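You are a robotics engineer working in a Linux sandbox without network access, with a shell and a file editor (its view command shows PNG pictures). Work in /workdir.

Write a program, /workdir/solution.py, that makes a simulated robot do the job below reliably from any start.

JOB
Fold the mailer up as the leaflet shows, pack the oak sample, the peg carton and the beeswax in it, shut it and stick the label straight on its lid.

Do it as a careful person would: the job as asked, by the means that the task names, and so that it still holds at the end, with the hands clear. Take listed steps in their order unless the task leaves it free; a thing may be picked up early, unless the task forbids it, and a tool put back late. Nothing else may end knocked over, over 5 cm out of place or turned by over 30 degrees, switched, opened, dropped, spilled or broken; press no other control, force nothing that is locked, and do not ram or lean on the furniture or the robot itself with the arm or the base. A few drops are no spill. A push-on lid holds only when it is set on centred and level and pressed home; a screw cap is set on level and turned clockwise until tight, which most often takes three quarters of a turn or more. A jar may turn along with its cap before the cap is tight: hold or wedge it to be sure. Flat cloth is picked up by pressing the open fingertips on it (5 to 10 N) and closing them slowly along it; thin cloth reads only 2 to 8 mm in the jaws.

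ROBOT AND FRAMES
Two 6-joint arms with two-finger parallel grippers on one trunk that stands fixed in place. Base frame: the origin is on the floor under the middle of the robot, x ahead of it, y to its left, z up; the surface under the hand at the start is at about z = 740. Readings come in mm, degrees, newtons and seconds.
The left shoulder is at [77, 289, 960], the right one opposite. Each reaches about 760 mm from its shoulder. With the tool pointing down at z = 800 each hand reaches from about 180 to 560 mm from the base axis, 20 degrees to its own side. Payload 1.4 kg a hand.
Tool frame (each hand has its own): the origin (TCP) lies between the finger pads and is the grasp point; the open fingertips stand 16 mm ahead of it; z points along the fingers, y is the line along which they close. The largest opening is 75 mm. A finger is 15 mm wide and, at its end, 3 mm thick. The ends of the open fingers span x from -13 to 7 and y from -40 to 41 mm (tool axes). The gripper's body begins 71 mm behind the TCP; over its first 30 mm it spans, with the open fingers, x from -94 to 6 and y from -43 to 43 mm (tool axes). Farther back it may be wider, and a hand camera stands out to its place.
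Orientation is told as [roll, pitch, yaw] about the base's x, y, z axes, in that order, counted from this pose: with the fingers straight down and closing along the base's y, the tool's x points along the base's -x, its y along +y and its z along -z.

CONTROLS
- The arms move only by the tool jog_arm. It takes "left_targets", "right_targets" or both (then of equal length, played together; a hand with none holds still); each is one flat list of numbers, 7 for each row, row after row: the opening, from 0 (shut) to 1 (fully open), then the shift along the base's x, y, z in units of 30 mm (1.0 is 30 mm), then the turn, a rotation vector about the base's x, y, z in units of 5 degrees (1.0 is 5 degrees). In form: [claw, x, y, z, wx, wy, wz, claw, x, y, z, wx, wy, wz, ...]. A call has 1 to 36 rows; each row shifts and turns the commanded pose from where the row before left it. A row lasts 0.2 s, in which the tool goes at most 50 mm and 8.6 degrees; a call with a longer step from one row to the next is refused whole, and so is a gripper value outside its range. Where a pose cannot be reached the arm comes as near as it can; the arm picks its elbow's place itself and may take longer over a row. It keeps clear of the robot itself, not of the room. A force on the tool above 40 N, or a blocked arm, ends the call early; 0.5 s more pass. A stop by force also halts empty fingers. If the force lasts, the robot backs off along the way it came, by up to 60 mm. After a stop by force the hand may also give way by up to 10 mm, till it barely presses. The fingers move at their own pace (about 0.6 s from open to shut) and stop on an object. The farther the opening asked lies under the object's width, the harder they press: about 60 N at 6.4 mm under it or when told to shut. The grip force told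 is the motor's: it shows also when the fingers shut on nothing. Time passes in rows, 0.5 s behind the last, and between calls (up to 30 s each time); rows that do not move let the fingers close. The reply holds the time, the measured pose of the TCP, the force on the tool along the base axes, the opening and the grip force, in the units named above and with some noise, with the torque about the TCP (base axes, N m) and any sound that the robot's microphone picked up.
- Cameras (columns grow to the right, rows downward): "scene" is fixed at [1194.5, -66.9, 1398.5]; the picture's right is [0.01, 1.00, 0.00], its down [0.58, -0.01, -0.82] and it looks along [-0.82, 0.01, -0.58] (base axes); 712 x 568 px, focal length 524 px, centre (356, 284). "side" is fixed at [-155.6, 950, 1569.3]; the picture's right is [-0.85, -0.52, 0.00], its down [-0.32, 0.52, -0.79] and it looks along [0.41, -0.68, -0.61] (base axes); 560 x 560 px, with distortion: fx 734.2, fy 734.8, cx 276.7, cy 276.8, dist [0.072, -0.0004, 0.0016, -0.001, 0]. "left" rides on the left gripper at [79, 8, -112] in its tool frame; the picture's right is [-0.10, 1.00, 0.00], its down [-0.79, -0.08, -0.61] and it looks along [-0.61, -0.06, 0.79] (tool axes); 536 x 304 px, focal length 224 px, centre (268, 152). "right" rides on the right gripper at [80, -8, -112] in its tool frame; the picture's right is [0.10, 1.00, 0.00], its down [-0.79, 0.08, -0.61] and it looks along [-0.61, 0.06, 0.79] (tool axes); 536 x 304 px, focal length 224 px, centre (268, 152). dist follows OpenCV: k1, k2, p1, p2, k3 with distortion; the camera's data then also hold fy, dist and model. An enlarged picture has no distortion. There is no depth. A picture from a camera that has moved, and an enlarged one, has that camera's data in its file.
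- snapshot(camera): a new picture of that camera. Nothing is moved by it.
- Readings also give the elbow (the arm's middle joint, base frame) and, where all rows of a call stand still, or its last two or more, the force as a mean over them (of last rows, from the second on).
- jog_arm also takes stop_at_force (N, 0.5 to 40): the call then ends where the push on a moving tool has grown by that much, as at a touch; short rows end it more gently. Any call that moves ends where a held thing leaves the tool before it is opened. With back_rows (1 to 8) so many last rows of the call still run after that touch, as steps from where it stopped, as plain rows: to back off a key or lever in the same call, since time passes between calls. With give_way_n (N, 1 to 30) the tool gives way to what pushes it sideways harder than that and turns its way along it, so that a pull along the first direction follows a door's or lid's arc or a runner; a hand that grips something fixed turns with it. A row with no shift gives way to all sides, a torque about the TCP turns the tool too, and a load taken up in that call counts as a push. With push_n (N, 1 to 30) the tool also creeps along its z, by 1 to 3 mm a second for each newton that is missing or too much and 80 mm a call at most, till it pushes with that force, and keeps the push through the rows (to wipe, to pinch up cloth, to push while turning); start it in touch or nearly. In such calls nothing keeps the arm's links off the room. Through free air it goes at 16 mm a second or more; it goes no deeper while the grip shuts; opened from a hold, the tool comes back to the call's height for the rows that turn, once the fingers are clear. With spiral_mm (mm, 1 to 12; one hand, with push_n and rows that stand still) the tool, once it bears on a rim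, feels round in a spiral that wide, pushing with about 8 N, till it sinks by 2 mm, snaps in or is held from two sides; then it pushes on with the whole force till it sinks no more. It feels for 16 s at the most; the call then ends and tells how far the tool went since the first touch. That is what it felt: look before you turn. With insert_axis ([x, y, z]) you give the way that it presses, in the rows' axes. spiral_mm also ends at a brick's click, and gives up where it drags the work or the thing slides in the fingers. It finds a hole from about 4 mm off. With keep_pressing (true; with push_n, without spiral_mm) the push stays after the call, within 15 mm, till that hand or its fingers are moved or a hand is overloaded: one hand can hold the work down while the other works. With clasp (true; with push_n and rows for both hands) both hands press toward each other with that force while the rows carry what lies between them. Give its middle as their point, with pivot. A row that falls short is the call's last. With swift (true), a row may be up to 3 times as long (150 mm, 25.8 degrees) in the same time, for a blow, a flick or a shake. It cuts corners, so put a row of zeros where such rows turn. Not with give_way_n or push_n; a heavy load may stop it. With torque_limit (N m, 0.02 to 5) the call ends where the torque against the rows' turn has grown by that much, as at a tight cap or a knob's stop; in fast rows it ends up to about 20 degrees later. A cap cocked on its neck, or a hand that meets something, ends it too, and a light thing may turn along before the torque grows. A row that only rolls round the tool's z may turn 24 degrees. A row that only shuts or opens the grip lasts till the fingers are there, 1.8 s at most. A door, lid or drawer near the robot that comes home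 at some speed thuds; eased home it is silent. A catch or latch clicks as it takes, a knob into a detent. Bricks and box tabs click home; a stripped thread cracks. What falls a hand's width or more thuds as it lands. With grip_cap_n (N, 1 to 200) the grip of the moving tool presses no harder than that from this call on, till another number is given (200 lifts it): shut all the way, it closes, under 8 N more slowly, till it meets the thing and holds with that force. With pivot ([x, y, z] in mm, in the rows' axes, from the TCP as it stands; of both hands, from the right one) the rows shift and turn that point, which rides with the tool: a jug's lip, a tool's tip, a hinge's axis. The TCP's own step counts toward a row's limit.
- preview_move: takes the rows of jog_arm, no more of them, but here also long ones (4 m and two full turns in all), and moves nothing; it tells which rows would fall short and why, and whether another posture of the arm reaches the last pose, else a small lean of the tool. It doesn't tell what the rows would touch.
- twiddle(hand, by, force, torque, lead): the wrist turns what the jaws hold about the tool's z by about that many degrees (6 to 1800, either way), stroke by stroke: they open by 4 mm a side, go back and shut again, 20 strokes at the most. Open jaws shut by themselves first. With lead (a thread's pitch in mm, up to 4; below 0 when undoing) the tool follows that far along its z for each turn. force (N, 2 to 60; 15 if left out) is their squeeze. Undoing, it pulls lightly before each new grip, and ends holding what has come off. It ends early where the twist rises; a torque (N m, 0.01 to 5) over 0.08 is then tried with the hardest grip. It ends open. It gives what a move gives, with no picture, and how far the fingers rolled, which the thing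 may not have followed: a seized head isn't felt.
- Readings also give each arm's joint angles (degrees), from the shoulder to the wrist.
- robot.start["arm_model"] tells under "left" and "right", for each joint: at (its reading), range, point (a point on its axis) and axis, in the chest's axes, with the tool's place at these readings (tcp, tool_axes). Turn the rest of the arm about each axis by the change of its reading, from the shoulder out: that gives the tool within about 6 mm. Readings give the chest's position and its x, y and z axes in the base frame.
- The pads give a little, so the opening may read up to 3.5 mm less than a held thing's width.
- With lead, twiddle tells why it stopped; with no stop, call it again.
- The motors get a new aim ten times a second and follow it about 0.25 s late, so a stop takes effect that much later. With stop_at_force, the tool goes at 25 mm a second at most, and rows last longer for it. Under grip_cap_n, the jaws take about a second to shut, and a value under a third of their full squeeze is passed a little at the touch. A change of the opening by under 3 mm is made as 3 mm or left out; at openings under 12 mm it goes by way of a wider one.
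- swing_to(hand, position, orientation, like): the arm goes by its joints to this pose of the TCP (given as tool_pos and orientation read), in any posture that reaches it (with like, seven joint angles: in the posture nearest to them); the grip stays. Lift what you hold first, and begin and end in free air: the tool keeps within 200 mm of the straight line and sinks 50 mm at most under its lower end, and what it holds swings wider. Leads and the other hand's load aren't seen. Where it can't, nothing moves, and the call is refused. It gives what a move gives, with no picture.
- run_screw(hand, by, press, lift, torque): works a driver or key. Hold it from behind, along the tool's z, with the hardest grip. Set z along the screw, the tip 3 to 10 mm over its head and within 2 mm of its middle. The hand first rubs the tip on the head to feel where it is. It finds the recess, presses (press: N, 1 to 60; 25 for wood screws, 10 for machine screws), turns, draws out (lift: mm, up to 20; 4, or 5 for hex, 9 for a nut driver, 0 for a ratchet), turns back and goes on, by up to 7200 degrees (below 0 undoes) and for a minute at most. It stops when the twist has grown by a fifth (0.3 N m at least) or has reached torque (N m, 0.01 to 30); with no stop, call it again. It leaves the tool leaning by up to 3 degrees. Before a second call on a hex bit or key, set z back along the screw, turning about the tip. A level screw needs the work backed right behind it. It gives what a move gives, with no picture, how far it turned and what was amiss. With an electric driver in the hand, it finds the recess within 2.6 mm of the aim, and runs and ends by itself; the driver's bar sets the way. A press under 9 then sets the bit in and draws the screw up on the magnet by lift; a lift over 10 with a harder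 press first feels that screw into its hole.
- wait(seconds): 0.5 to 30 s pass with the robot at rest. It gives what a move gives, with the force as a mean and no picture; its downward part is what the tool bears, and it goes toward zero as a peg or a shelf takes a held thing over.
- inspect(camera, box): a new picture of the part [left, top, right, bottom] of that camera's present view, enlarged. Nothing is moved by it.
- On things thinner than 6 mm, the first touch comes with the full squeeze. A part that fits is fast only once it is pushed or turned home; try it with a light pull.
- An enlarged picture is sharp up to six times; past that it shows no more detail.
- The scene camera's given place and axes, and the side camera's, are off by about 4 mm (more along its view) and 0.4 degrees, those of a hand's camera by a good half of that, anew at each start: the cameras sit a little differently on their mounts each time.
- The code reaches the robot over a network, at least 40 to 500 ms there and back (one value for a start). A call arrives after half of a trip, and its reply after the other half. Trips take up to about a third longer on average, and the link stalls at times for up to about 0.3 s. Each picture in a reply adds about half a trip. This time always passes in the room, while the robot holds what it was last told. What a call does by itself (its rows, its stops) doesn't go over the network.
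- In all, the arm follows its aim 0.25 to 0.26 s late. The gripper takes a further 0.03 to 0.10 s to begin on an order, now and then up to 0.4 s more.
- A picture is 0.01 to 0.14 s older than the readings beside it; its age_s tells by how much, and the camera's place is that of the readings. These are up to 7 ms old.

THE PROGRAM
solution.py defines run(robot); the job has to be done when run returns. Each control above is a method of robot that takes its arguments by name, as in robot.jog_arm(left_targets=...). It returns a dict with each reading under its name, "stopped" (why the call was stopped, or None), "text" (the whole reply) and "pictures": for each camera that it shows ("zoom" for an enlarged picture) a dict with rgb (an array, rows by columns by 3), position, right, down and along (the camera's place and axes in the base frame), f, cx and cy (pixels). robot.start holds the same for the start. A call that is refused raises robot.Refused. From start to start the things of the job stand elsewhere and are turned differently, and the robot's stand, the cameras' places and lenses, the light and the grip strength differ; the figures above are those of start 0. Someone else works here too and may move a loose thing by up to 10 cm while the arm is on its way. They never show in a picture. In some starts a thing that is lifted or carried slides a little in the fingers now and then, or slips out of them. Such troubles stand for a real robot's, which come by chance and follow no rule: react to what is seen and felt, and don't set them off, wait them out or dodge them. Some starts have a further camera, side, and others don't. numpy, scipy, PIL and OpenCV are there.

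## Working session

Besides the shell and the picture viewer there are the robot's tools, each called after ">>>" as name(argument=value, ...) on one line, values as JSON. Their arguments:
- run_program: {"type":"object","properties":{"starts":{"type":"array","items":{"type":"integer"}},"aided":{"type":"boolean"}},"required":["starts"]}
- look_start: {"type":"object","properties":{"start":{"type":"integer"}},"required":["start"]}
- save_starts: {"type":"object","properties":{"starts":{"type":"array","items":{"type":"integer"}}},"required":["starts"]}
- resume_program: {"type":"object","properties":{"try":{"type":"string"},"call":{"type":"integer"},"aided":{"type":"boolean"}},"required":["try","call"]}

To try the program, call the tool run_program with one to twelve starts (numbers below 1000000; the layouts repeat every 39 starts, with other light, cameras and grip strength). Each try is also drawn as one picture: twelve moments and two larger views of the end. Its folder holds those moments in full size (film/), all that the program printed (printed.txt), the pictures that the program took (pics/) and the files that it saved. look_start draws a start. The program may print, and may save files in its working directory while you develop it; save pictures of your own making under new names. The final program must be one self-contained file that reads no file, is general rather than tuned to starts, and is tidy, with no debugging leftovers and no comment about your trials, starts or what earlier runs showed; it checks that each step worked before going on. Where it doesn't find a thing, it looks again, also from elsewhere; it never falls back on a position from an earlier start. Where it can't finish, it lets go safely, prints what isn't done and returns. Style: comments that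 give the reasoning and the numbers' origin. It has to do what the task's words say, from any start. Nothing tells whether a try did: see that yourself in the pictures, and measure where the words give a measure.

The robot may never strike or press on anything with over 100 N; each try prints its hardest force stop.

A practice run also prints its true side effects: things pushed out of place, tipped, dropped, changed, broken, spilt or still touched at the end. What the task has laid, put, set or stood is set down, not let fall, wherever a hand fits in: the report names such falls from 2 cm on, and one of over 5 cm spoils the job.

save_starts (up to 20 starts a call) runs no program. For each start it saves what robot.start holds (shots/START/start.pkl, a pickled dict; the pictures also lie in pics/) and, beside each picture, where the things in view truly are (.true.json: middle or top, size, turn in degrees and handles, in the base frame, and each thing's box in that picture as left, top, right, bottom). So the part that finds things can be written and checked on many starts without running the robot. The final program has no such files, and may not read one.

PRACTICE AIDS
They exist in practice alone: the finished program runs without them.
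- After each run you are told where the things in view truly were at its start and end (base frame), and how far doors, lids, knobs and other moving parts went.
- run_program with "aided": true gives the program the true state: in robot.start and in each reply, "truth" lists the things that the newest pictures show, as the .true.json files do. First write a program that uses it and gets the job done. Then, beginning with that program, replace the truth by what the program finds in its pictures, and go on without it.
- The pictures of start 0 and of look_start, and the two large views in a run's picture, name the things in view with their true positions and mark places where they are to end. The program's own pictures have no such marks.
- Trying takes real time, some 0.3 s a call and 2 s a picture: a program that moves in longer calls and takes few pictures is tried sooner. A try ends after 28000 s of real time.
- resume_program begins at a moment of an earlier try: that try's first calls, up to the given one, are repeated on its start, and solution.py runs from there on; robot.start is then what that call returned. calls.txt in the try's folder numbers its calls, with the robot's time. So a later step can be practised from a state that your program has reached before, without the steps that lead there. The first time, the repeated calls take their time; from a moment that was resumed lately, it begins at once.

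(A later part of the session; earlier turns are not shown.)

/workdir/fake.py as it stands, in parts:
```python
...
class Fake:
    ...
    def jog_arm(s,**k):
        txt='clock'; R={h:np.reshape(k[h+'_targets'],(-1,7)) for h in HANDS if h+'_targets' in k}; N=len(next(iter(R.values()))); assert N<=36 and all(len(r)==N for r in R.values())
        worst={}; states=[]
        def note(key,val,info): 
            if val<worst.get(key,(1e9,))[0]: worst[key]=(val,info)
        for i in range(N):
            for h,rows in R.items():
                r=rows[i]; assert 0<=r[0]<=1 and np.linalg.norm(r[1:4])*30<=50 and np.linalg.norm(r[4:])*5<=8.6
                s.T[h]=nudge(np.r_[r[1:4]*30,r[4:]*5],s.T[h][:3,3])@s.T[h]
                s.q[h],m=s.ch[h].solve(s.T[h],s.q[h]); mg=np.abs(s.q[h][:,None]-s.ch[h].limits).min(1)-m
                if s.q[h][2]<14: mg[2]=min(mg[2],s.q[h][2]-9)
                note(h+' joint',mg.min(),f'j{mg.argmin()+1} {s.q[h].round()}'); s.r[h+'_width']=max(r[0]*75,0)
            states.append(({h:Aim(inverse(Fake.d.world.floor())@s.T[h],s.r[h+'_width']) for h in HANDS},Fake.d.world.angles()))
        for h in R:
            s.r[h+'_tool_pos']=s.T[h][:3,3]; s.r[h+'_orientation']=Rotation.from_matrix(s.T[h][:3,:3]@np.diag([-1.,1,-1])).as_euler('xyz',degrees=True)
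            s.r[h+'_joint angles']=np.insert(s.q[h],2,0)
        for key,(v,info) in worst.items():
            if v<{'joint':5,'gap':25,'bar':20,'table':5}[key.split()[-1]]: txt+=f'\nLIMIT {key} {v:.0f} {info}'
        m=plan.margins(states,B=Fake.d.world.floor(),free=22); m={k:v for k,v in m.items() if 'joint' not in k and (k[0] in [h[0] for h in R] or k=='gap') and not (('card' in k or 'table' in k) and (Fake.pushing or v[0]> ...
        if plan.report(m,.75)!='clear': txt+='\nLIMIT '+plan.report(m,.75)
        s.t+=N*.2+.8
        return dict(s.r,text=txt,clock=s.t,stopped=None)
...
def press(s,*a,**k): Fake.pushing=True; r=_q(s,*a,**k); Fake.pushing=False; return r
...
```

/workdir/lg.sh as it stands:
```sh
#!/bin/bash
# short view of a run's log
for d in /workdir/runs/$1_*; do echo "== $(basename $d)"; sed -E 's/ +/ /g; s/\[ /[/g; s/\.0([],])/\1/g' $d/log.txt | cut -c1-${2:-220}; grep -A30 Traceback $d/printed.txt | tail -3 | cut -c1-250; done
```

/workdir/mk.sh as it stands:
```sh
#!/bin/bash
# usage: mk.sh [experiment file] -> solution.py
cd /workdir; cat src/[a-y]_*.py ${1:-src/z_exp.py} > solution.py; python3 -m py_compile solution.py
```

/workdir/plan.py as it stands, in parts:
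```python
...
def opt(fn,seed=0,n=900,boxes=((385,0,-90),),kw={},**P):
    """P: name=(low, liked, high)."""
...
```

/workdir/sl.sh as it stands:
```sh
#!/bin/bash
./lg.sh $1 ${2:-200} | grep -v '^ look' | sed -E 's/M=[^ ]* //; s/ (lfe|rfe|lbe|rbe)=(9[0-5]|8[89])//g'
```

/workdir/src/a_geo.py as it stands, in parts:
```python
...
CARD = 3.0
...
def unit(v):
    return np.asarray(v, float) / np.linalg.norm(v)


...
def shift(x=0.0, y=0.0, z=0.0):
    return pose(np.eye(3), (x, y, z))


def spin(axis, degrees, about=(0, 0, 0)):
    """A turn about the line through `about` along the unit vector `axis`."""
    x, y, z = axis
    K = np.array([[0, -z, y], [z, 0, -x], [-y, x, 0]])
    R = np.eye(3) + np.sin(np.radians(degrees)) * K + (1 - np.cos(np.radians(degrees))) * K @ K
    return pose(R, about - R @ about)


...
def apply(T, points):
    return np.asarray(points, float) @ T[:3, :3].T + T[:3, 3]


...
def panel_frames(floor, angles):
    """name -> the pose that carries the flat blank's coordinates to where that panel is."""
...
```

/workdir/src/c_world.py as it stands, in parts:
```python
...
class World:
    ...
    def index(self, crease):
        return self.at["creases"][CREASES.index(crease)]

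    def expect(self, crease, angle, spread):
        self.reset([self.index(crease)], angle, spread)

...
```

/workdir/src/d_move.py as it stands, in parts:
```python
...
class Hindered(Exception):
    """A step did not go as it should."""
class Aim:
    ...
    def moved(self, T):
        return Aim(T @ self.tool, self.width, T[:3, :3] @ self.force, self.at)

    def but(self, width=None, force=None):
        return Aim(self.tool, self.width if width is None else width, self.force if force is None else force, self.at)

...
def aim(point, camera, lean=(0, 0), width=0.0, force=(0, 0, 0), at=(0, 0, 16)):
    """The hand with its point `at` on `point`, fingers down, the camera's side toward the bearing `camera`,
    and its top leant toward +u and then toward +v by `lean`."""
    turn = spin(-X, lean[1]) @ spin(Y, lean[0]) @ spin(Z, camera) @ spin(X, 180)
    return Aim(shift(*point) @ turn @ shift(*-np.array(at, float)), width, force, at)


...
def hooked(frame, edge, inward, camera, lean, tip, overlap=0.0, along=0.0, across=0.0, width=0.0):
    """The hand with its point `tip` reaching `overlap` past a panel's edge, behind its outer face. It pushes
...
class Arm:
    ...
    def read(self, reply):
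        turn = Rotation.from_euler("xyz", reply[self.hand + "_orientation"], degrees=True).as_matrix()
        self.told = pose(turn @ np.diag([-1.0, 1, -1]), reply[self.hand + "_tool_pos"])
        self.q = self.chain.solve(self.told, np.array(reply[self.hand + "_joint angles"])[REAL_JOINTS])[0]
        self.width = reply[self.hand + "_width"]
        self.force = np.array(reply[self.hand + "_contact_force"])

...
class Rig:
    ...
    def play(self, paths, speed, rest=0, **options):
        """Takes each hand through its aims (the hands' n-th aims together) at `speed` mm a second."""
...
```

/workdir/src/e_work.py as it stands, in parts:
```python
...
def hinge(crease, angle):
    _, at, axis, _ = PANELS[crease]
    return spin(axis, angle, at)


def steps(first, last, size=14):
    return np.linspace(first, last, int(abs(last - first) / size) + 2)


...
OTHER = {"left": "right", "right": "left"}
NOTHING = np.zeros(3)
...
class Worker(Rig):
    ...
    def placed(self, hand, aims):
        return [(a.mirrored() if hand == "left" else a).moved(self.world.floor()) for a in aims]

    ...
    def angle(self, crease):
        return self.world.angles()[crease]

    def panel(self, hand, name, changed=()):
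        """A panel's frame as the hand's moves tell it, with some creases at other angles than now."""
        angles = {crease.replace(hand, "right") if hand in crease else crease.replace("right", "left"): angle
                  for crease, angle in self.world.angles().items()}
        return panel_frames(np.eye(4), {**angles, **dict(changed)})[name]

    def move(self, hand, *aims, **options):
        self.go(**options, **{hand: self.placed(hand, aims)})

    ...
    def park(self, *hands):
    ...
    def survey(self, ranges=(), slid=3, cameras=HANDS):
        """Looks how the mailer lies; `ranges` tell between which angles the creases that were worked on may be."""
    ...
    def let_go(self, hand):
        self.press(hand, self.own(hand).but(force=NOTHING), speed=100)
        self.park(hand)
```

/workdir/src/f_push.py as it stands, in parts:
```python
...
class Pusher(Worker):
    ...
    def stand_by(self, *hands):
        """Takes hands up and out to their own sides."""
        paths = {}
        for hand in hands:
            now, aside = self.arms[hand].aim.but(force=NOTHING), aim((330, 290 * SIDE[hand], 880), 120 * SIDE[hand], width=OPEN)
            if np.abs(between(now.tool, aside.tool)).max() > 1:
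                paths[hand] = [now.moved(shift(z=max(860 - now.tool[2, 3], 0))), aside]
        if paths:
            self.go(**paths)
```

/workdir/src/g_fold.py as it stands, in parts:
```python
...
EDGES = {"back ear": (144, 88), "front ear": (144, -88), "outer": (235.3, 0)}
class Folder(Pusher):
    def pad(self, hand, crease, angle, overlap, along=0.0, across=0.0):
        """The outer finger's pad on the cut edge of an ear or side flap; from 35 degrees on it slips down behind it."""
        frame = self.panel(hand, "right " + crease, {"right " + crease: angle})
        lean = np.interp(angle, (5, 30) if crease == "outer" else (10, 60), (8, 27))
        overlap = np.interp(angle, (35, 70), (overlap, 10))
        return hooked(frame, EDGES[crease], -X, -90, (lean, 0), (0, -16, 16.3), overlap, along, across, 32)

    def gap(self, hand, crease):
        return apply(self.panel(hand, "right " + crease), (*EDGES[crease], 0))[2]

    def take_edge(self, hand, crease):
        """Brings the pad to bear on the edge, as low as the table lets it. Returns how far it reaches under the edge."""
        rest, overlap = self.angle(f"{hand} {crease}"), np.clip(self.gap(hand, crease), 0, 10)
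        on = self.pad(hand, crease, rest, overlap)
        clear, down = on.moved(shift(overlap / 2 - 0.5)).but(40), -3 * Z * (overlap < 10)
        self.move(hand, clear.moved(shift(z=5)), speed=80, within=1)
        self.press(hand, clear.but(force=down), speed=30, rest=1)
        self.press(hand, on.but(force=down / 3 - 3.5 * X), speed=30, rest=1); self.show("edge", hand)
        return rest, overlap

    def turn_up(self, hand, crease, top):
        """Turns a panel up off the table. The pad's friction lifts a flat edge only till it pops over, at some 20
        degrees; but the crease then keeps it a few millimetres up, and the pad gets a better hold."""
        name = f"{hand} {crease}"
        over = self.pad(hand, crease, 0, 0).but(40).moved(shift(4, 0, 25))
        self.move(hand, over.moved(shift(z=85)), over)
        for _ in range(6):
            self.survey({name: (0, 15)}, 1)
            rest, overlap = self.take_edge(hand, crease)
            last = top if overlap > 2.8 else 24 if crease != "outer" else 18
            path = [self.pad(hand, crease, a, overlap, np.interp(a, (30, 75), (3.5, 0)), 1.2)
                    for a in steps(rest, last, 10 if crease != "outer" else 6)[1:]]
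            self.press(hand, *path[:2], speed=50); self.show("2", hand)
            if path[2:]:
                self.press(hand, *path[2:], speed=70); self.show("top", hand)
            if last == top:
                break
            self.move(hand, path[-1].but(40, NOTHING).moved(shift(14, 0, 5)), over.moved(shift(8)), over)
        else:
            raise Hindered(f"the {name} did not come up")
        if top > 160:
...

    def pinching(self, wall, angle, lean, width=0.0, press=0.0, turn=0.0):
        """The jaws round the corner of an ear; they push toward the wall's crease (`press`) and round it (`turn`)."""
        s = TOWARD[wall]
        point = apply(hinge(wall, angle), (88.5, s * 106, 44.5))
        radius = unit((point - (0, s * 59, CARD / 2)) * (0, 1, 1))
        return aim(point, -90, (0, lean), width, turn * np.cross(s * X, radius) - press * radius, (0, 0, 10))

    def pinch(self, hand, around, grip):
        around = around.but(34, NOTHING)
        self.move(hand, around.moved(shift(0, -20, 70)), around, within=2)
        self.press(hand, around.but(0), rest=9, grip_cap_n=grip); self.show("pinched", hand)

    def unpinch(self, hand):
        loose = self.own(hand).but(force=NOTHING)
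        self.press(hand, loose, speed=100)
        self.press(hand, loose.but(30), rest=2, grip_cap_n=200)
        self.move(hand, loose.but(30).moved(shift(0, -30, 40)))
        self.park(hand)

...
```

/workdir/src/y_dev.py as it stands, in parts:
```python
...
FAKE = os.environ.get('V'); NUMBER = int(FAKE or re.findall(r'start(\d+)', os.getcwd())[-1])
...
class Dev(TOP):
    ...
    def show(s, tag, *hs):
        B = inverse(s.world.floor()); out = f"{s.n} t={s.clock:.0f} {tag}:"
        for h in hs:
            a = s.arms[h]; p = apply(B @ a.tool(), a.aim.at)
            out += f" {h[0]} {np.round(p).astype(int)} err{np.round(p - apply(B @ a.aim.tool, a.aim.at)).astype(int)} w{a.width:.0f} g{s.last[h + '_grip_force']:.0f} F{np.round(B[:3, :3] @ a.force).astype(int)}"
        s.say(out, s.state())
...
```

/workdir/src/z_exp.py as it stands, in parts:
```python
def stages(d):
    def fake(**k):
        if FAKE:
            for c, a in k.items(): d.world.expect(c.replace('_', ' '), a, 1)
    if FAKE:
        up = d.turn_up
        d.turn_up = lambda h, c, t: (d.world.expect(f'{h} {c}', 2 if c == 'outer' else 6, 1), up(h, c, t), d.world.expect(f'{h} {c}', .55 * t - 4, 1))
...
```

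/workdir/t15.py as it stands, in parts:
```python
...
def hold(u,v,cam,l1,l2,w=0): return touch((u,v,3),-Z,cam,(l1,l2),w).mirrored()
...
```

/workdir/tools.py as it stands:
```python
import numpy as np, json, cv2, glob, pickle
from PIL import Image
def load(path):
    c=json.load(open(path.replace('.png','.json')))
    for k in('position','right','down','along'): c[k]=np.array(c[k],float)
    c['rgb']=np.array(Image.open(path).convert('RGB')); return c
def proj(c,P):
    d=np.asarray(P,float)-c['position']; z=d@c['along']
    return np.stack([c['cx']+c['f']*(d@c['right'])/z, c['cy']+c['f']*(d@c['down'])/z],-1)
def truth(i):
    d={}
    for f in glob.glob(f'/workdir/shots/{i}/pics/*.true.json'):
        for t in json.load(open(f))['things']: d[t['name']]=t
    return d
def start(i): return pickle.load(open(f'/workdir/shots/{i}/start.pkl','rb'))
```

```bash
cd /workdir; cat t16.py | head -30
cat > t18.py <<'E'
from plan import *
E4={f'{s} {e} ear':93 for s in('left','right') for e in('front','back')}
def fn(lu,lv,v,z,ev,top,rl,rv,w):
    st=[]
    for a in (15,35,top):
        an={**E4,'right outer':a,'right front ear':90-lu}
        fe=panel_frames(np.eye(4),an)['right front ear']
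        L=aim(apply(fe,(90+z,v,1.5)),-90,(lu,lv),0,at=(0,0,10))
        fr=panel_frames(np.eye(4),an)['right outer']
        R=hooked(fr,(235.3,ev),-X,-90,(np.interp(a,(10,60),(18,rl)),rv),(0,-w/2,16.3),10,0,0,w)
        st.append(({'left':L,'right':R},an))
    return st
for top in (55,68,80):
    opt(fn,n=500,boxes=((392,20,-90),(392,80,-90)),kw=dict(free=25),lu=(-30,-8,0),lv=(-20,0,20),v=(-112,-100,-85),z=(43,43,43),ev=(-20,0,20),top=(top,top,top),rl=(20,27,40),rv=(-15,0,15),w=(26,32,32))
E
python3 t18.py
```

```text
from plan import *
import sys,plan
BX=[(395,-30,-90),(395,70,-90)]
EARS={f'{s} {w} ear':92 for s in('left','right') for w in('front','back')}
def F(an,n): return panel_frames(np.eye(4),an)[n]
E={**EARS,'front':91,'back':91,'lid':-33}
def ast(l): return aim((88.5,0,66.7),0,(l,0),65,at=(-.7,0,16.3)).mirrored()
which=sys.argv[1]
if 'a' in which:
    def f(cu,v,lv,lu,T):
        st=[]
        for o,t,w in ((45,0,32),(90,0,32),(90,T/2,12),(90,T,8)):
            an={**E,'right outer':o,'right top':t}
            st.append((dict(left=ast(cu),right=hooked(F(an,'right inner'),(235.3,v),-X,-90,(lu,lv),(0,-w/2,16.3),10,width=w)),an))
        return st
    opt(f,n=250,boxes=BX,kw=dict(free=30),cu=(15,15,25),v=(-30,0,0),lv=(-20,0,0),lu=(20,27,35),T=(60,75,90))
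if 'b' in which:
    def f(cu,v,u0,u1,lv0,lv1,lv2):
        st=[]
        for o,t,i,lu,lv,w,r in ((46,40,0,u0,lv0,75,52),(90,66,0,u1,lv1,75,52),(90,90,0,u1,lv1,75,52),(90,90,45,u1/2,(lv1+lv2)/2,50,48),(90,90,90,0,lv2,10,42)):
            an={**E,'right outer':o,'right top':t,'right inner':i}; fr=F(an,'right inner')
            st.append((dict(left=ast(cu),right=touch(apply(fr,(169.2+r,v,0)),fr[:3,2],-90,(lu,lv),w,finger=1)),an))
        return st
    opt(f,n=300,boxes=BX,kw=dict(free=50),cu=(15,15,25),v=(-25,0,10),u0=(15,22,35),u1=(12,20,35),lv0=(-35,-5,0),lv1=(-35,-10,0),lv2=(-40,-10,0))
cost 0.02 lu=-20 lv=3 v=-100 z=43 ev=-2 top=55 rl=28 rv=-1 w=32
   (392, 20, -90) gap 43 (1.2) #2 palm-finger
   (392, 80, -90) gap 44 (1.3) #2 palm-finger
cost 0.08 lu=-29 lv=7 v=-101 z=43 ev=1 top=68 rl=28 rv=0 w=32
   (392, 20, -90) l card 4 (1.1) #0 finger[-33.   0. -10.] right front ear; gap 43 (1.2) #2 palm-finger
   (392, 80, -90) l card 4 (1.1) #0 finger[-33.   0. -10.] right front ear; gap 43 (1.2) #2 palm-finger
cost 0.21 lu=-30 lv=10 v=-92 z=43 ev=13 top=80 rl=37 rv=5 w=31
   (392, 20, -90) gap 35 (1.0) #2 palm-finger; l card 4 (1.2) #0 finger[-26.   3. -10.] right front ear
   (392, 80, -90) gap 35 (1.0) #2 palm-finger; l card 4 (1.2) #0 finger[-26.   3. -10.] right front ear
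```

```bash
cd /workdir; python3 - <<'E'
s=open('src/g_fold.py').read()
a=s.index('    def pad(self'); b=s.index('    def pinching')
new='''    def pad(self, hand, crease, angle, overlap, along=0.0, across=0.0):
        """The outer finger's pad on the cut edge of an ear or side flap; from 35 degrees on it slips down behind it."""
        frame = self.panel(hand, "right " + crease, {"right " + crease: angle})
        lean = np.interp(angle, (10, 60), (18 if crease == "outer" else 8, 27))
        overlap = np.interp(angle, (35, 70), (overlap, 10))
        return hooked(frame, EDGES[crease], -X, -90, (lean, 0), (0, -16, 16.3), overlap, along, across, 32)

    def take_edge(self, hand, ear):
        """Brings the pad to bear on the edge, as low as the table lets it. Returns how far it reaches under the edge."""
        rest = self.angle(f"{hand} {ear}")
        overlap = np.clip(apply(self.panel(hand, "right " + ear), (*EDGES[ear], 0))[2], 0, 10)
        on = self.pad(hand, ear, rest, overlap)
        clear, down = on.moved(shift(overlap / 2 - 0.5)).but(40), -3 * Z * (overlap < 10)
        self.move(hand, clear.moved(shift(z=5)), speed=80, within=1)
        self.press(hand, clear.but(force=down), speed=30, rest=1)
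        self.press(hand, on.but(force=down / 3 - 3.5 * X), speed=30, rest=1); self.show("edge", hand)
        return rest, overlap

    def fold_ear(self, hand, ear):
        """Folds an ear flat on its wall, from where it springs back upright. The pad's friction lifts a flat edge only
        till it pops over, at some 20 degrees; but the crease then keeps it a few mm up, and the pad gets a better hold."""
        name = f"{hand} {ear}"
        self.hold(OTHER[hand], *(((70, 37), 0, (30, -2)) if ear == "back ear" else ((76, -39), 0, (33, 2))))
        over = self.pad(hand, ear, 0, 0).but(40).moved(shift(4, 0, 25))
        self.move(hand, over.moved(shift(z=85)))
        for _ in range(10):
            self.move(hand, over)
            self.survey({name: (0, 30)}, 1)
            rest, overlap = self.take_edge(hand, ear)
            top = 174 if overlap > 2.8 else 24
            path = [self.pad(hand, ear, a, overlap, np.interp(a, (30, 75), (3.5, 0)), 1.2) for a in steps(rest, top, 10)[1:]]
            self.press(hand, *path[:2], speed=50)
            self.press(hand, *path[2:], *[self.pad(hand, ear, top, 10, 0, 4)] * (top > 90), speed=70, rest=1); self.show("top", hand)
            if top < 90:
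                self.move(hand, path[-1].but(40, NOTHING).moved(shift(14, 0, 5)))
                continue
            back = [self.pad(hand, ear, a, 10) for a in steps(top, 82, 25)]
            self.press(hand, *back, back[-1].moved(shift(15)), speed=170)
            self.move(hand, over.moved(shift(25, 0, 60)))
            self.world.expect(name, 93, 4)
            self.survey({name: (0, 100)})
            if self.angle(name) > 80:
                self.park(hand)
                return self.let_go(OTHER[hand])
        raise Hindered(f"the {name} did not come up")

    def crease_flap(self, hand):
        """A side flap is too stiff for the pad's friction. The other hand lifts the blank by the ear next to it, so
        that the pad gets well under the flap's edge, and sets it down again."""
        other, ear = OTHER[hand], self.angle(f"{hand} front ear")

        def holding(angle, height=0.0, force=0.0):
            jaws = aim(apply(hinge("left front ear", angle), (-133, -100, CARD / 2)), -90, (angle - 90, 0), 0, -force * Z, (0, 0, 10))
            # The blank tips about its far corner, the line from the wing to the tuck flap, 377 mm from the ear.
            return jaws.moved(spin(unit((-71, 84, 0)), np.degrees(height / 377), (141, 214, 0)))

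        self.pinch(other, holding(ear), 200)
        self.press(other, holding(112), holding(112, 40, -1), speed=80, rest=1); self.show("lifted", other)
        on = self.pad(hand, "outer", 17, 13).moved(shift(5))
        self.move(hand, on.but(44).moved(shift(6, 0, 50)), on.but(44).moved(shift(6)), within=2)
        self.press(hand, on.but(force=-3 * X), speed=40, rest=1); self.show("edge", hand)
        self.play({other: self.placed(other, [holding(112), holding(112, 0, 8)]),
                   hand: self.placed(hand, [self.pad(hand, "outer", 22, 13, 3, 1.2)])}, 50, 1); self.show("down", hand, other)
        self.press(hand, *[self.pad(hand, "outer", a, 13, np.interp(a, (30, 75), (3, 0)), 1.2) for a in steps(22, 60, 10)[1:]], speed=70, rest=1)
        self.show("top", hand, other)
        back = [self.pad(hand, "outer", a, 13) for a in steps(60, 20)]
        self.press(hand, *back, back[-1].but(44).moved(shift(8)), speed=120)
        self.park(hand)
        self.press(other, holding(84, 0, 4), speed=100)
        self.unpinch(other)
        self.world.expect(f"{hand} outer", 24, 4)
        self.survey({f"{hand} outer": (0, 40), f"{hand} front ear": (80, 105)}, 8)

'''
s=s[:a]+new+s[b:]
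open('src/g_fold.py','w').write(s)
s=open('src/z_exp.py').read()
a=s.index("    if FAKE:\n        up"); b=s.index("    Y0 =")
s=s[:a]+'''    if FAKE:
        up = d.fold_ear
        d.fold_ear = lambda h, c: (d.world.expect(f'{h} {c}', 6, 1), up(h, c))
'''+s[b:]
import re
s=re.sub(r"d.prefold\('(\w+)', '(\w+ ear)', 174\)",r"d.fold_ear('\1', '\2')",s)
s=re.sub(r"d.prefold\('(\w+)', 'outer', 80\)",r"d.crease_flap('\1')",s)
open('src/z_exp.py','w').write(s)
E
./mk.sh; V=34 python3 fake.py 34
```

```text
start 34 cpu 7.5 207 t=355 opened: r [ 90 -19  
   101 ['gap -5 (-0.1) #13 w4-palm'] < 102 t=154 pinched
   102 ['gap 2 (0.1) #0 w4-palm'] < 102 t=154 pinched
   103 ['gap -2 (-0.0) #0 w4-palm'] < 103 t=157 lifted
   110 ['gap -16 (-0.5) #4 palm-finger'] < 118 t=189 pinched
   111 ['gap -15 (-0.4) #0 w4-palm'] < 118 t=189 pinched
   112 ['gap -15 (-0.4) #0 w4-palm'] < 118 t=189 pinched
   113 ['gap -0 (-0.0) #1 palm-finger'] < 118 t=189 pinched
   114 ['gap -1 (-0.0) #1 w4-palm'] < 118 t=189 pinched
   117 ['gap -4 (-0.1) #14 finger-w4'] < 118 t=189 pinched
   118 ['gap -0 (-0.0) #0 finger-w4'] < 118 t=189 pinched
   119 ['gap -0 (-0.0) #0 palm-w4'] < 119 t=191 lifted
   126 ['gap -10 (-0.3) #4 finger-palm'] < 136 t=228 pinched
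   127 ['gap -6 (-0.2) #0 palm-w5'] < 136 t=228 pinched
   128 ['gap -5 (-0.2) #0 palm-w5'] < 136 t=228 pinched
   129 ['gap -2 (-0.1) #0 palm-w4'] < 136 t=228 pinched
   130 ['right joint 3 j4 [61. 63. 37. 85. 93. 61.]', 'gap -3 (-0.1) #1 palm-palm'] < 136 t=228 pinched
```

```bash
cd /workdir; python3 - <<'E'
s=open('src/g_fold.py').read()
s=s.replace("        self.pinch(other, holding(ear), 200)\n","        self.stand_by(hand)\n        self.pinch(other, holding(ear), 200)\n")
s=s.replace("""        self.park(hand)
        self.press(other, holding(84, 0, 4), speed=100)
        self.unpinch(other)
""","""        self.stand_by(hand)
        self.press(other, holding(84, 0, 4), speed=100)
        self.unpinch(other)
        self.park(hand)
""")
open('src/g_fold.py','w').write(s)
E
./mk.sh; V=34 python3 fake.py 34
```

```text
start 34 cpu 7.7 211 t=361 opened: r [ 90 -19  
   111 ['gap 4 (0.1) #4 w4-palm'] < 121 t=193 pinched
   112 ['gap 4 (0.1) #0 w4-palm'] < 121 t=193 pinched
   113 ['gap 4 (0.1) #0 w4-palm'] < 121 t=193 pinched
   114 ['gap 1 (0.0) #0 w4-finger'] < 121 t=193 pinched
   115 ['gap 9 (0.3) #0 w4-palm'] < 121 t=193 pinched
   120 ['gap 1 (0.0) #15 palm-w4'] < 121 t=193 pinched
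   121 ['gap 1 (0.0) #0 palm-w4'] < 121 t=193 pinched
   122 ['gap 15 (0.4) #0 palm-w4'] < 122 t=196 lifted
   129 ['gap -0 (-0.0) #3 palm-w4'] < 140 t=234 pinched
   130 ['gap 0 (0.0) #0 finger-w5'] < 140 t=234 pinched
   131 ['gap 0 (0.0) #0 palm-w4'] < 140 t=234 pinched
   132 ['gap -1 (-0.0) #1 w5-w4'] < 140 t=234 pinched
   133 ['right joint 3 j4 [61. 63. 37. 85. 93. 61.]', 'gap 0 (0.0) #1 palm-w4'] < 140 t=234 pinched
```

```bash
cd /workdir; sed -i "s|        s.t+=N\*.2+.8|        s.t+=N*.2+.8\n        if os.environ.get('P'): txt+='\\\\nAT '+' '.join(f'{h[0]}{s.T[h][:3,3].round()}{s.q[h].round()}' for h in HANDS)|" fake.py; P=1 V=34 python3 fake.py 34 >/dev/null; grep -E '^   (10[0-9]|11[0-9]|12[0-2]) ' tmp/fake/log.txt | sed -E 's/ +/ /g' | cut -c1-200
```

```text
 100 ['AT l[385. 228. 857.][ 10. 17. 113. 46. 70. -80.] r[ 383. -184. 857.][ 17. 18. 112. 44. 71. -71.]']
 101 ['AT l[385. 228. 857.][ 10. 17. 113. 46. 70. -80.] r[ 331. -291. 898.][ 9. 8. 115. 57. 90. -51.]']
 102 ['AT l[294. -66. 798.][52. 48. 79. 50. 88. 52.] r[ 331. -291. 898.][ 9. 8. 115. 57. 90. -51.]']
 103 ['AT l[294. -66. 798.][52. 48. 79. 50. 88. 52.] r[ 331. -291. 898.][ 9. 8. 115. 57. 90. -51.]']
 104 ['AT l[300. -45. 836.][ 42. 32. 103. 27. 68. 46.] r[ 331. -291. 898.][ 9. 8. 115. 57. 90. -51.]']
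 105 ['AT l[300. -45. 836.][ 42. 32. 103. 27. 68. 46.] r[ 392. -205. 792.][ 6. 35. 106. 36. 71. 7.]']
 106 ['AT l[300. -45. 836.][ 42. 32. 103. 27. 68. 46.] r[ 393. -186. 796.][ 8. 35. 105. 36. 68. 9.]']
 107 ['AT l[283. -27. 768.][ 46. 39. 106. 24. 78. 47.] r[ 393. -175. 809.][ 9. 34. 105. 37. 67. 10.]']
 108 ['AT l[283. -27. 768.][ 46. 39. 106. 24. 78. 47.] r[ 392. -125. 881.][14. 27. 98. 46. 63. 16.]']
 109 ['AT l[283. -27. 768.][ 46. 39. 106. 24. 78. 47.] r[ 393. -200. 800.][ 7. 34. 105. 37. 70. 7.]']
 110 ['AT l[283. -27. 768.][ 46. 39. 106. 24. 78. 47.] r[ 331. -289. 898.][ 10. 8. 115. 57. 90. -51.]']
 111 ['LIMIT gap 4 (0.1) #4 w4-palm', 'AT l[292. -72. 786.][55. 58. 63. 64. 94. 55.] r[ 331. -289. 898.][ 10. 8. 115. 57. 90. -51.]']
 112 ['LIMIT gap 4 (0.1) #0 w4-palm', 'AT l[292. -75. 798.][55. 57. 63. 65. 94. 55.] r[ 331. -289. 898.][ 10. 8. 115. 57. 90. -51.]']
 113 ['LIMIT gap 4 (0.1) #0 w4-palm', 'AT l[291. -75. 799.][55. 57. 63. 65. 93. 55.] r[ 331. -289. 898.][ 10. 8. 115. 57. 90. -51.]']
 114 ['LIMIT gap 1 (0.0) #0 w4-finger', 'AT l[261. -74. 838.][58. 49. 67. 68. 93. 58.] r[ 331. -289. 898.][ 10. 8. 115. 57. 90. -51.]']
 115 ['LIMIT gap 9 (0.3) #0 w4-palm', 'AT l[385. 228. 857.][ 10. 17. 113. 46. 70. -80.] r[ 331. -289. 898.][ 10. 8. 115. 57. 90. -51.]']
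 116 ['AT l[385. 228. 857.][ 10. 17. 113. 46. 70. -80.] r[ 382. -182. 857.][ 18. 18. 112. 44. 71. -71.]']
 119 ['AT l[331. 291. 898.][ 9. 8. 115. 57. 90. -51.] r[ 382. -182. 857.][ 18. 18. 112. 44. 71. -71.]']
 120 ['LIMIT gap 1 (0.0) #15 palm-w4', 'AT l[331. 291. 898.][ 9. 8. 115. 57. 90. -51.] r[295. 111. 799.][55. 56. 63. 58. 88. 56.]']
 121 ['LIMIT gap 1 (0.0) #0 palm-w4', 'AT l[331. 291. 898.][ 9. 8. 115. 57. 90. -51.] r[295. 111. 799.][55. 56. 63. 58. 88. 56.]']
 122 ['LIMIT gap 15 (0.4) #0 palm-w4', 'AT l[331. 291. 898.][ 9. 8. 115. 57. 90. -51.] r[301. 90. 837.][47. 38. 94. 29. 69. 51.]']
```

```bash
cd /workdir; sed -i 's/aim((330, 290 \* SIDE\[hand\], 880), 120 \* SIDE\[hand\], width=OPEN)/aim((330, 330 * SIDE[hand], 880), 120 * SIDE[hand], (0, 15 * SIDE[hand]), OPEN)/' src/f_push.py; ./mk.sh; V=34 python3 fake.py 34;  V=7 python3 fake.py 7
```

```text
start 34 cpu 8.2 211 t=361 opened: r [ 90 -19  
   129 ['gap 17 (0.5) #4 finger-w4'] < 140 t=234 pinched
   130 ['gap 19 (0.5) #0 finger-w4'] < 140 t=234 pinched
   131 ['gap 19 (0.5) #0 finger-w4'] < 140 t=234 pinched
   132 ['gap 6 (0.2) #1 finger-w4'] < 140 t=234 pinched
   133 ['right joint 3 j4 [61. 63. 37. 85. 93. 61.]', 'gap 13 (0.4) #0 finger-w4'] < 140 t=234 pinched
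start 7 cpu 8.1 210 t=357 opened: r [ 90 -19  
   128 ['right joint 4 j4 [58. 78. 24. 84. 94. 60.]', 'gap 13 (0.4) #4 finger-w4'] < 139 t=231 pinched
   129 ['right joint 3 j4 [58. 77. 23. 85. 93. 59.]', 'gap 14 (0.4) #0 finger-w4'] < 139 t=231 pinched
   130 ['right joint 3 j4 [58. 77. 23. 85. 93. 59.]', 'gap 14 (0.4) #0 finger-w4'] < 139 t=231 pinched
   131 ['right joint 4 j4 [61. 66. 35. 84. 93. 62.]', 'gap 1 (0.0) #1 finger-w4'] < 139 t=231 pinched
   132 ['right joint -7 j4 [61. 68. 27. 88. 93. 62.]', 'gap 8 (0.2) #0 finger-w4'] < 139 t=231 pinched
```

```bash
cd /workdir; python3 - <<'E'
s=open('src/g_fold.py').read()
s=s.replace("self.pinch(other, holding(ear), 200)","self.pinch(other, holding(104).moved(shift(0.8 * (ear - 104))), 200)")
s=s.replace("holding(84, 0, 4)","holding(102, 0, 4)")
open('src/g_fold.py','w').write(s)
E
./mk.sh; V=34 python3 fake.py 34;  V=7 python3 fake.py 7
```

```text
start 34 cpu 6.9 211 t=358 opened: r [ 90 -19  
start 7 cpu 6.3 210 t=355 opened: r [ 90 -19  
```

>>> resume_program(try="runs/039_start34", call=228, aided=true)

```text
start 34: the program ran to its end; ended at 463 s after 61 calls; force stops 0; side effects: none; picture: runs/040_start34/film.png
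truly, at the start (base frame, mm): mailer middle [366.0, 63.0, 741.0], turned -76.0 degrees; oak sample middle [540.0, 313.0, 748.0], turned 170.0 degrees; mailer inside top [370.0, 64.0, 743.0], turned -76.0 degrees; peg carton middle [464.0, 442.0, 748.0], turned 104.0 degrees; beeswax middle [366.0, 399.0, 748.0], turned 145.0 degrees; label middle [344.0, -378.0, 815.0], turned -82.0 degrees; mailer right front ear middle [304.0, -72.0, 741.0], turned to -0.0 degrees (shut 90.0, open 0.0); mailer front wall middle [275.0, 41.0, 741.0], turned to 0.0 degrees (shut 90.0, open 0.0); mailer left inner wall middle [317.0, 260.0, 741.0], turned to 0.0 degrees (shut 90.0, open 0.0); mailer left wall top middle [326.0, 224.0, 741.0], turned to 0.0 degrees (shut 90.0, open 0.0); mailer right outer wall middle [396.0, -61.0, 741.0], turned to -0.0 degrees (shut 90.0, open 0.0); mailer left outer wall middle [335.0, 187.0, 741.0], turned to -0.0 degrees (shut 90.0, open 0.0); mailer right wall top middle [405.0, -98.0, 741.0], turned to 0.0 degrees (shut 90.0, open 0.0); mailer left front ear middle [249.0, 154.0, 741.0], turned to -0.0 degrees (shut 90.0, open 0.0); mailer right inner wall middle [414.0, -134.0, 741.0], turned to 0.0 degrees (shut 90.0, open 0.0); mailer left back ear middle [428.0, 198.0, 741.0], turned to 0.0 degrees (shut 90.0, open 0.0)
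truly, at the end (base frame, mm): mailer middle [411.0, -34.0, 742.0], turned -76.0 degrees; oak sample middle [540.0, 313.0, 748.0], turned 170.0 degrees; mailer inside top [415.0, -33.0, 743.0], turned -76.0 degrees; peg carton middle [464.0, 442.0, 748.0], turned 104.0 degrees; beeswax middle [366.0, 399.0, 748.0], turned 145.0 degrees; label middle [344.0, -378.0, 815.0], turned -82.0 degrees; mailer right back ear middle [521.0, -94.0, 767.0], turned to 101.9 degrees (shut 90.0, open 0.0); mailer left inner wall middle [363.0, 163.0, 742.0], turned to 0.4 degrees (shut 90.0, open 0.0); mailer left wall top middle [372.0, 127.0, 742.0], turned to 0.6 degrees (shut 90.0, open 0.0); mailer right outer wall middle [441.0, -156.0, 753.0], turned to 18.9 degrees (shut 90.0, open 0.0); mailer right wall top middle [450.0, -191.0, 765.0], turned to 1.0 degrees (shut 90.0, open 0.0); mailer back wall middle [502.0, -12.0, 742.0], turned to -0.0 degrees (shut 90.0, open 0.0); mailer right inner wall middle [458.0, -225.0, 778.0], turned to 1.1 degrees (shut 90.0, open 0.0); mailer right lid wing middle [617.0, -95.0, 742.0], turned to 0.0 degrees (shut 90.0, open 0.0); mailer left outer wall middle [381.0, 90.0, 742.0], turned to 0.2 degrees (shut 90.0, open 0.0); mailer lid middle [592.0, 10.0, 742.0], turned to 0.0 degrees (shut 90.0, open 0.0)
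truly, parts that move: mailer right front ear turns from 90 (shut) to 0 (open) degrees: -0 at the start, -0 to 172 on the way, 94.4 at the end; mailer front wall turns from 90 (shut) to 0 (open) degrees: 0 at the start, -0.6 to 0.1 on the way, 0.1 at the end; mailer left inner wall turns from 90 (shut) to 0 (open) degrees: 0 at the start, 0 to 0.4 on the way, 0.4 at the end; mailer left wall top turns from 90 (shut) to 0 (open) degrees: 0 at the start, 0 to 0.6 on the way, 0.6 at the end; mailer right outer wall turns from 90 (shut) to 0 (open) degrees: -0 at the start, -2.1 to 47.7 on the way, 18.9 at the end; mailer left outer wall turns from 90 (shut) to 0 (open) degrees: -0 at the start, -0 to 0.7 on the way, 0.2 at the end; mailer right wall top turns from 90 (shut) to 0 (open) degrees: 0 at the start, -0.2 to 8.5 on the way, 1 at the end; mailer left front ear turns from 90 (shut) to 0 (open) degrees: -0 at the start, -0 to 172 on the way, 74.7 at the end
Traceback (most recent call last):
  File "solution.py", line 1285, in run
    step(); d.checkpoint(name)
    ~~~~^^
  File "solution.py", line 1314, in <lambda>
    ('back1', lambda: (d.raise_back('right', 0, 32), fake(back=32))),
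                       ~~~~~~~~~~~~^^^^^^^^^^^^^^^^
  File "solution.py", line 1137, in raise_back
    self.pinch(hand, self.pinching("back", first, -6), 200)
    ~~~~~~~~~~^^^^^^^^^^^^^^^^^^^^^^^^^^^^^^^^^^^^^^^^^^^^^
  File "solution.py", line 1101, in pinch
    self.move(hand, around.moved(shift(0, -20, 70)), around, within=2)
    ~~~~~~~~~^^^^^^^^^^^^^^^^^^^^^^^^^^^^^^^^^^^^^^^^^^^^^^^^^^^^^^^^^
  File "solution.py", line 813, in move
    self.go(**options, **{hand: self.placed(hand, aims)})
    ~~~~~~~^^^^^^^^^^^^^^^^^^^^^^^^^^^^^^^^^^^^^^^^^^^^^^
  File "solution.py", line 739, in go
    self.play(paths, speed, rest=1 if within else 0)
    ~~~~~~~~~^^^^^^^^^^^^^^^^^^^^^^^^^^^^^^^^^^^^^^^
  File "solution.py", line 731, in play
    raise Hindered(reply["stopped"] or "a pose was out of reach")
<run_path>.Hindered: a pose was out of reach
```

```bash
cd /workdir; ./sl.sh 040
```

```text
== 040_start34
resumed /workdir/ckpt/34_lfe_338.8.pkl 338.8
231 t=348 pinched: l [96 -102 43] err[-1 -2 0] w2 g50 F[-3 -2 3] rfe=104 rbe=102
232 t=350 lifted: l [68 -95 78] err[-1 0 -2] w2 g50 F[0 0 -3] rfe=111 rbe=102
236 t=357 edge: r [223 -1 30] err[-7 -1 1] w32 g0 F[1 0 1] rfe=111 row=-2 rbe=102
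237 t=359 down: r [211 -3 41] err[-10 -3 0] w32 g1 F[0 0 -4] l [69 -100 39] err[-5 0 -2] w2 g50 F[-4 -1 10] rfe=111 riw=7 rwt=7 row=13 rbe=102
238 t=362 top: r [159 -3 112] err[-2 -3 -2] w32 g0 F[1 0 -2] l [69 -100 39] err[-5 0 -2] w2 g50 F[-3 -2 11] rfe=111 riw=8 rwt=8 row=48 rbe=102
== ro done at call 249 t=381
255 t=394 pinched: r [-106 -102 41] err[1 -2 -2] w0 g35 F[2 -1 1] lbe=102 row=19 rbe=102
256 t=396 lifted: r [-70 -95 80] err[-1 1 0] w0 g36 F[0 -1 -2] lbe=102 row=19 rbe=102
258 t=400 edge: l [-217 -1 32] err[13 -1 2] w32 g0 F[0 0 0] lbe=102 row=19
259 t=402 down: l [-206 -4 42] err[15 -4 1] w32 g0 F[-1 1 -3] r [-95 -94 58] err[-21 6 16] w0 g36 F[-2 -1 12] lfe=71 lbe=102 row=19
260 t=405 top: l [-155 -3 113] err[6 -3 -1] w32 g0 F[-1 -1 -4] r [-95 -94 58] err[-21 6 16] w0 g36 F[-1 -2 12] lfe=71 lbe=102 row=19
== lo done at call 271 t=423
275 t=436 pinched: r [89 -107 42] err[1 -1 -3] w0 g39 F[0 -1 2] lbe=104 lfe=75 row=19 rbe=102
276 t=438 front 32: r [82 -35 69] err[-6 42 6] w0 g39 F[2 -5 0] lbe=104 lfe=75 row=19
277 t=440 front 63: r [86 -2 59] err[-3 40 -4] w0 g38 F[4 -8 0] row=19 lbe=104 lfe=75 rbe=102
278 t=442 front 95: r [88 18 31] err[0 30 -14] w0 g38 F[5 -13 2] row=19 rbe=102 lbe=104 lfe=75
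279 t=443 up: r [89 7 11] err[0 19 -27] w0 g38 F[0 -1 5] row=19 rbe=106 lbe=104 lfe=75
== front done at call 288 t=459
 289 ['right hand out of reach, approached as far as the arm can: row 12 (row 12: joint 4 at its end (1 is at the shoulder); short by 4.0 mm and 2.0 degrees)']
    raise Hindered(reply["stopped"] or "a pose was out of reach")
<run_path>.Hindered: a pose was out of reach
```

```bash
cd /workdir; sed -i 's/w{a.width:.0f}/w{a.width:.1f}/' src/y_dev.py; ./mk.sh
```

```text
(no output)
```

>>> run_program(starts=[34,37], aided=true)

```text
start 34: the program ran to its end; ended at 544 s after 335 calls; force stops 0; side effects: care box left front ear is still touched; care box left back ear is still touched; picture: runs/041_start34/film.png
truly, at the start (base frame, mm): mailer middle [366.0, 63.0, 741.0], turned -76.0 degrees; oak sample middle [540.0, 313.0, 748.0], turned 170.0 degrees; mailer inside top [370.0, 64.0, 743.0], turned -76.0 degrees; peg carton middle [464.0, 442.0, 748.0], turned 104.0 degrees; beeswax middle [366.0, 399.0, 748.0], turned 145.0 degrees; label middle [344.0, -378.0, 815.0], turned -82.0 degrees; mailer right front ear middle [304.0, -72.0, 741.0], turned to -0.0 degrees (shut 90.0, open 0.0); mailer front wall middle [275.0, 41.0, 741.0], turned to 0.0 degrees (shut 90.0, open 0.0); mailer left inner wall middle [317.0, 260.0, 741.0], turned to 0.0 degrees (shut 90.0, open 0.0); mailer left wall top middle [326.0, 224.0, 741.0], turned to 0.0 degrees (shut 90.0, open 0.0); mailer right outer wall middle [396.0, -61.0, 741.0], turned to -0.0 degrees (shut 90.0, open 0.0); mailer left outer wall middle [335.0, 187.0, 741.0], turned to -0.0 degrees (shut 90.0, open 0.0); mailer right wall top middle [405.0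, -98.0, 741.0], turned to 0.0 degrees (shut 90.0, open 0.0); mailer left front ear middle [249.0, 154.0, 741.0], turned to -0.0 degrees (shut 90.0, open 0.0); mailer right inner wall middle [414.0, -134.0, 741.0], turned to 0.0 degrees (shut 90.0, open 0.0); mailer left back ear middle [428.0, 198.0, 741.0], turned to 0.0 degrees (shut 90.0, open 0.0)
truly, at the end (base frame, mm): mailer middle [385.0, 2.0, 742.0], turned -89.0 degrees; oak sample middle [540.0, 313.0, 748.0], turned 170.0 degrees; mailer inside top [389.0, 2.0, 743.0], turned -89.0 degrees; peg carton middle [464.0, 442.0, 748.0], turned 104.0 degrees; beeswax middle [366.0, 399.0, 748.0], turned 145.0 degrees; label middle [344.0, -378.0, 815.0], turned -82.0 degrees; mailer left front ear middle [349.0, 91.0, 775.0], turned to 89.9 degrees (shut 90.0, open 0.0); mailer left back ear middle [415.0, 94.0, 775.0], turned to 88.0 degrees (shut 90.0, open 0.0); mailer left outer wall middle [382.0, 128.0, 753.0], turned to 18.8 degrees (shut 90.0, open 0.0); mailer left wall top middle [381.0, 164.0, 765.0], turned to 0.9 degrees (shut 90.0, open 0.0); mailer left lid wing middle [471.0, 112.0, 860.0], turned to 1.2 degrees (shut 90.0, open 0.0); mailer left inner wall middle [380.0, 199.0, 778.0], turned to 1.0 degrees (shut 90.0, open 0.0); mailer front wall middle [325.0, 0.0, 776.0], turned to 88.6 degrees (shut 90.0, open 0.0); mailer back wall middle [444.0, 3.0, 776.0], turned to 90.1 degrees (shut 90.0, open 0.0); mailer right wall top middle [387.0, -88.0, 811.0], turned to 77.8 degrees (shut 90.0, open 0.0); mailer right lid wing middle [476.0, -103.0, 860.0], turned to 1.3 degrees (shut 90.0, open 0.0)
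truly, parts that move: mailer right front ear turns from 90 (shut) to 0 (open) degrees: -0 at the start, -0 to 172 on the way, 89.5 at the end; mailer front wall turns from 90 (shut) to 0 (open) degrees: 0 at the start, -0.9 to 89 on the way, 88.6 at the end; mailer left inner wall turns from 90 (shut) to 0 (open) degrees: 0 at the start, 0 to 8.2 on the way, 1 at the end; mailer left wall top turns from 90 (shut) to 0 (open) degrees: 0 at the start, -0.1 to 9 on the way, 0.9 at the end; mailer right outer wall turns from 90 (shut) to 0 (open) degrees: -0 at the start, -4.7 to 90 on the way, 89.7 at the end; mailer left outer wall turns from 90 (shut) to 0 (open) degrees: -0 at the start, -2.1 to 47.3 on the way, 18.8 at the end; mailer right wall top turns from 90 (shut) to 0 (open) degrees: 0 at the start, -1.4 to 98 on the way, 77.8 at the end; mailer left front ear turns from 90 (shut) to 0 (open) degrees: -0 at the start, -0 to 172 on the way, 89.9 at the end

start 37: the program ran to its end; ended at 379 s after 274 calls; force stops 0; side effects: care box is still touched; picture: runs/041_start37/film.png
truly, at the start (base frame, mm): mailer middle [343.0, -45.0, 741.0], turned -116.0 degrees; oak sample middle [519.0, 358.0, 748.0], turned 151.0 degrees; mailer inside top [346.0, -47.0, 743.0], turned -116.0 degrees; peg carton middle [386.0, 349.0, 748.0], turned -138.0 degrees; beeswax middle [224.0, 333.0, 748.0], turned -176.0 degrees; label middle [269.0, -366.0, 815.0], turned -113.0 degrees; mailer front wall middle [258.0, -5.0, 741.0], turned to 0.0 degrees (shut 90.0, open 0.0); mailer left front ear middle [310.0, 99.0, 741.0], turned to -0.0 degrees (shut 90.0, open 0.0); mailer left inner wall middle [430.0, 138.0, 741.0], turned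 to 0.0 degrees (shut 90.0, open 0.0); mailer right front ear middle [209.0, -110.0, 741.0], turned to -0.0 degrees (shut 90.0, open 0.0); mailer left wall top middle [414.0, 104.0, 741.0], turned to 0.0 degrees (shut 90.0, open 0.0); mailer right outer wall middle [287.0, -161.0, 741.0], turned to -0.0 degrees (shut 90.0, open 0.0); mailer left outer wall middle [398.0, 70.0, 741.0], turned to -0.0 degrees (shut 90.0, open 0.0); mailer right wall top middle [271.0, -195.0, 741.0], turned to 0.0 degrees (shut 90.0, open 0.0); mailer back wall middle [427.0, -86.0, 741.0], turned to -0.0 degrees (shut 90.0, open 0.0); mailer right back ear middle [375.0, -190.0, 741.0], turned to 0.0 degrees (shut 90.0, open 0.0)
truly, at the end (base frame, mm): mailer middle [390.0, 6.0, 742.0], turned -91.0 degrees; oak sample middle [519.0, 358.0, 748.0], turned 151.0 degrees; mailer inside top [394.0, 6.0, 743.0], turned -91.0 degrees; peg carton middle [386.0, 349.0, 748.0], turned -138.0 degrees; beeswax middle [224.0, 333.0, 748.0], turned -176.0 degrees; label middle [269.0, -366.0, 815.0], turned -113.0 degrees; mailer right outer wall middle [389.0, -120.0, 752.0], turned to 17.5 degrees (shut 90.0, open 0.0); mailer right back ear middle [482.0, -84.0, 768.0], turned to 91.2 degrees (shut 90.0, open 0.0); mailer right wall top middle [389.0, -156.0, 763.0], turned to 1.0 degrees (shut 90.0, open 0.0); mailer front wall middle [298.0, 7.0, 747.0], turned to 8.5 degrees (shut 90.0, open 0.0); mailer back wall middle [484.0, 5.0, 742.0], turned to -0.0 degrees (shut 90.0, open 0.0); mailer right front ear middle [302.0, -82.0, 773.0], turned to 91.9 degrees (shut 90.0, open 0.0); mailer left outer wall middle [392.0, 132.0, 753.0], turned to 19.9 degrees (shut 90.0, open 0.0);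 mailer left front ear middle [303.0, 96.0, 773.0], turned to 91.5 degrees (shut 90.0, open 0.0); mailer right inner wall middle [389.0, -191.0, 776.0], turned to 1.1 degrees (shut 90.0, open 0.0); mailer left back ear middle [483.0, 92.0, 768.0], turned to 96.3 degrees (shut 90.0, open 0.0)
truly, parts that move: mailer front wall turns from 90 (shut) to 0 (open) degrees: 0 at the start, -1.4 to 26.4 on the way, 8.5 at the end; mailer left front ear turns from 90 (shut) to 0 (open) degrees: -0 at the start, -0 to 172 on the way, 91.5 at the end; mailer left inner wall turns from 90 (shut) to 0 (open) degrees: 0 at the start, -0.2 to 8.1 on the way, 1.2 at the end; mailer right front ear turns from 90 (shut) to 0 (open) degrees: -0 at the start, -0 to 172 on the way, 91.9 at the end; mailer left wall top turns from 90 (shut) to 0 (open) degrees: 0 at the start, -0.6 to 8.8 on the way, 1.1 at the end; mailer right outer wall turns from 90 (shut) to 0 (open) degrees: -0 at the start, -5.7 to 45.1 on the way, 17.5 at the end; mailer left outer wall turns from 90 (shut) to 0 (open) degrees: -0 at the start, -4 to 48.4 on the way, 19.9 at the end; mailer right wall top turns from 90 (shut) to 0 (open) degrees: 0 at the start, -1.5 to 9.9 on the way, 1 at the end
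Traceback (most recent call last):
  File "solution.py", line 1285, in run
    step(); d.checkpoint(name)
    ~~~~^^
  File "solution.py", line 1313, in <lambda>
    ('front', lambda: (d.crease_front('right'), fake(front=46))),
                       ~~~~~~~~~~~~~~^^^^^^^^^
  File "solution.py", line 1126, in crease_front
    self.raise_front(hand, (-8, 12))
    ~~~~~~~~~~~~~~~~^^^^^^^^^^^^^^^^
  File "solution.py", line 1121, in raise_front
    self.press(hand, *[pinching(x) for x in steps(a, b, 10)], speed=60); self.show(f"front {b:.0f}", hand)
    ~~~~~~~~~~^^^^^^^^^^^^^^^^^^^^^^^^^^^^^^^^^^^^^^^^^^^^^^^^^^^^^^^^^
  File "solution.py", line 816, in press
    return self.play({hand: self.placed(hand, aims)}, speed, rest, **options)
           ~~~~~~~~~^^^^^^^^^^^^^^^^^^^^^^^^^^^^^^^^^^^^^^^^^^^^^^^^^^^^^^^^^
  File "solution.py", line 731, in play
    raise Hindered(reply["stopped"] or "a pose was out of reach")
<run_path>.Hindered: stopped in row 5 (right hand): the held thing left the tool; the commanded pose is now the measured one
```

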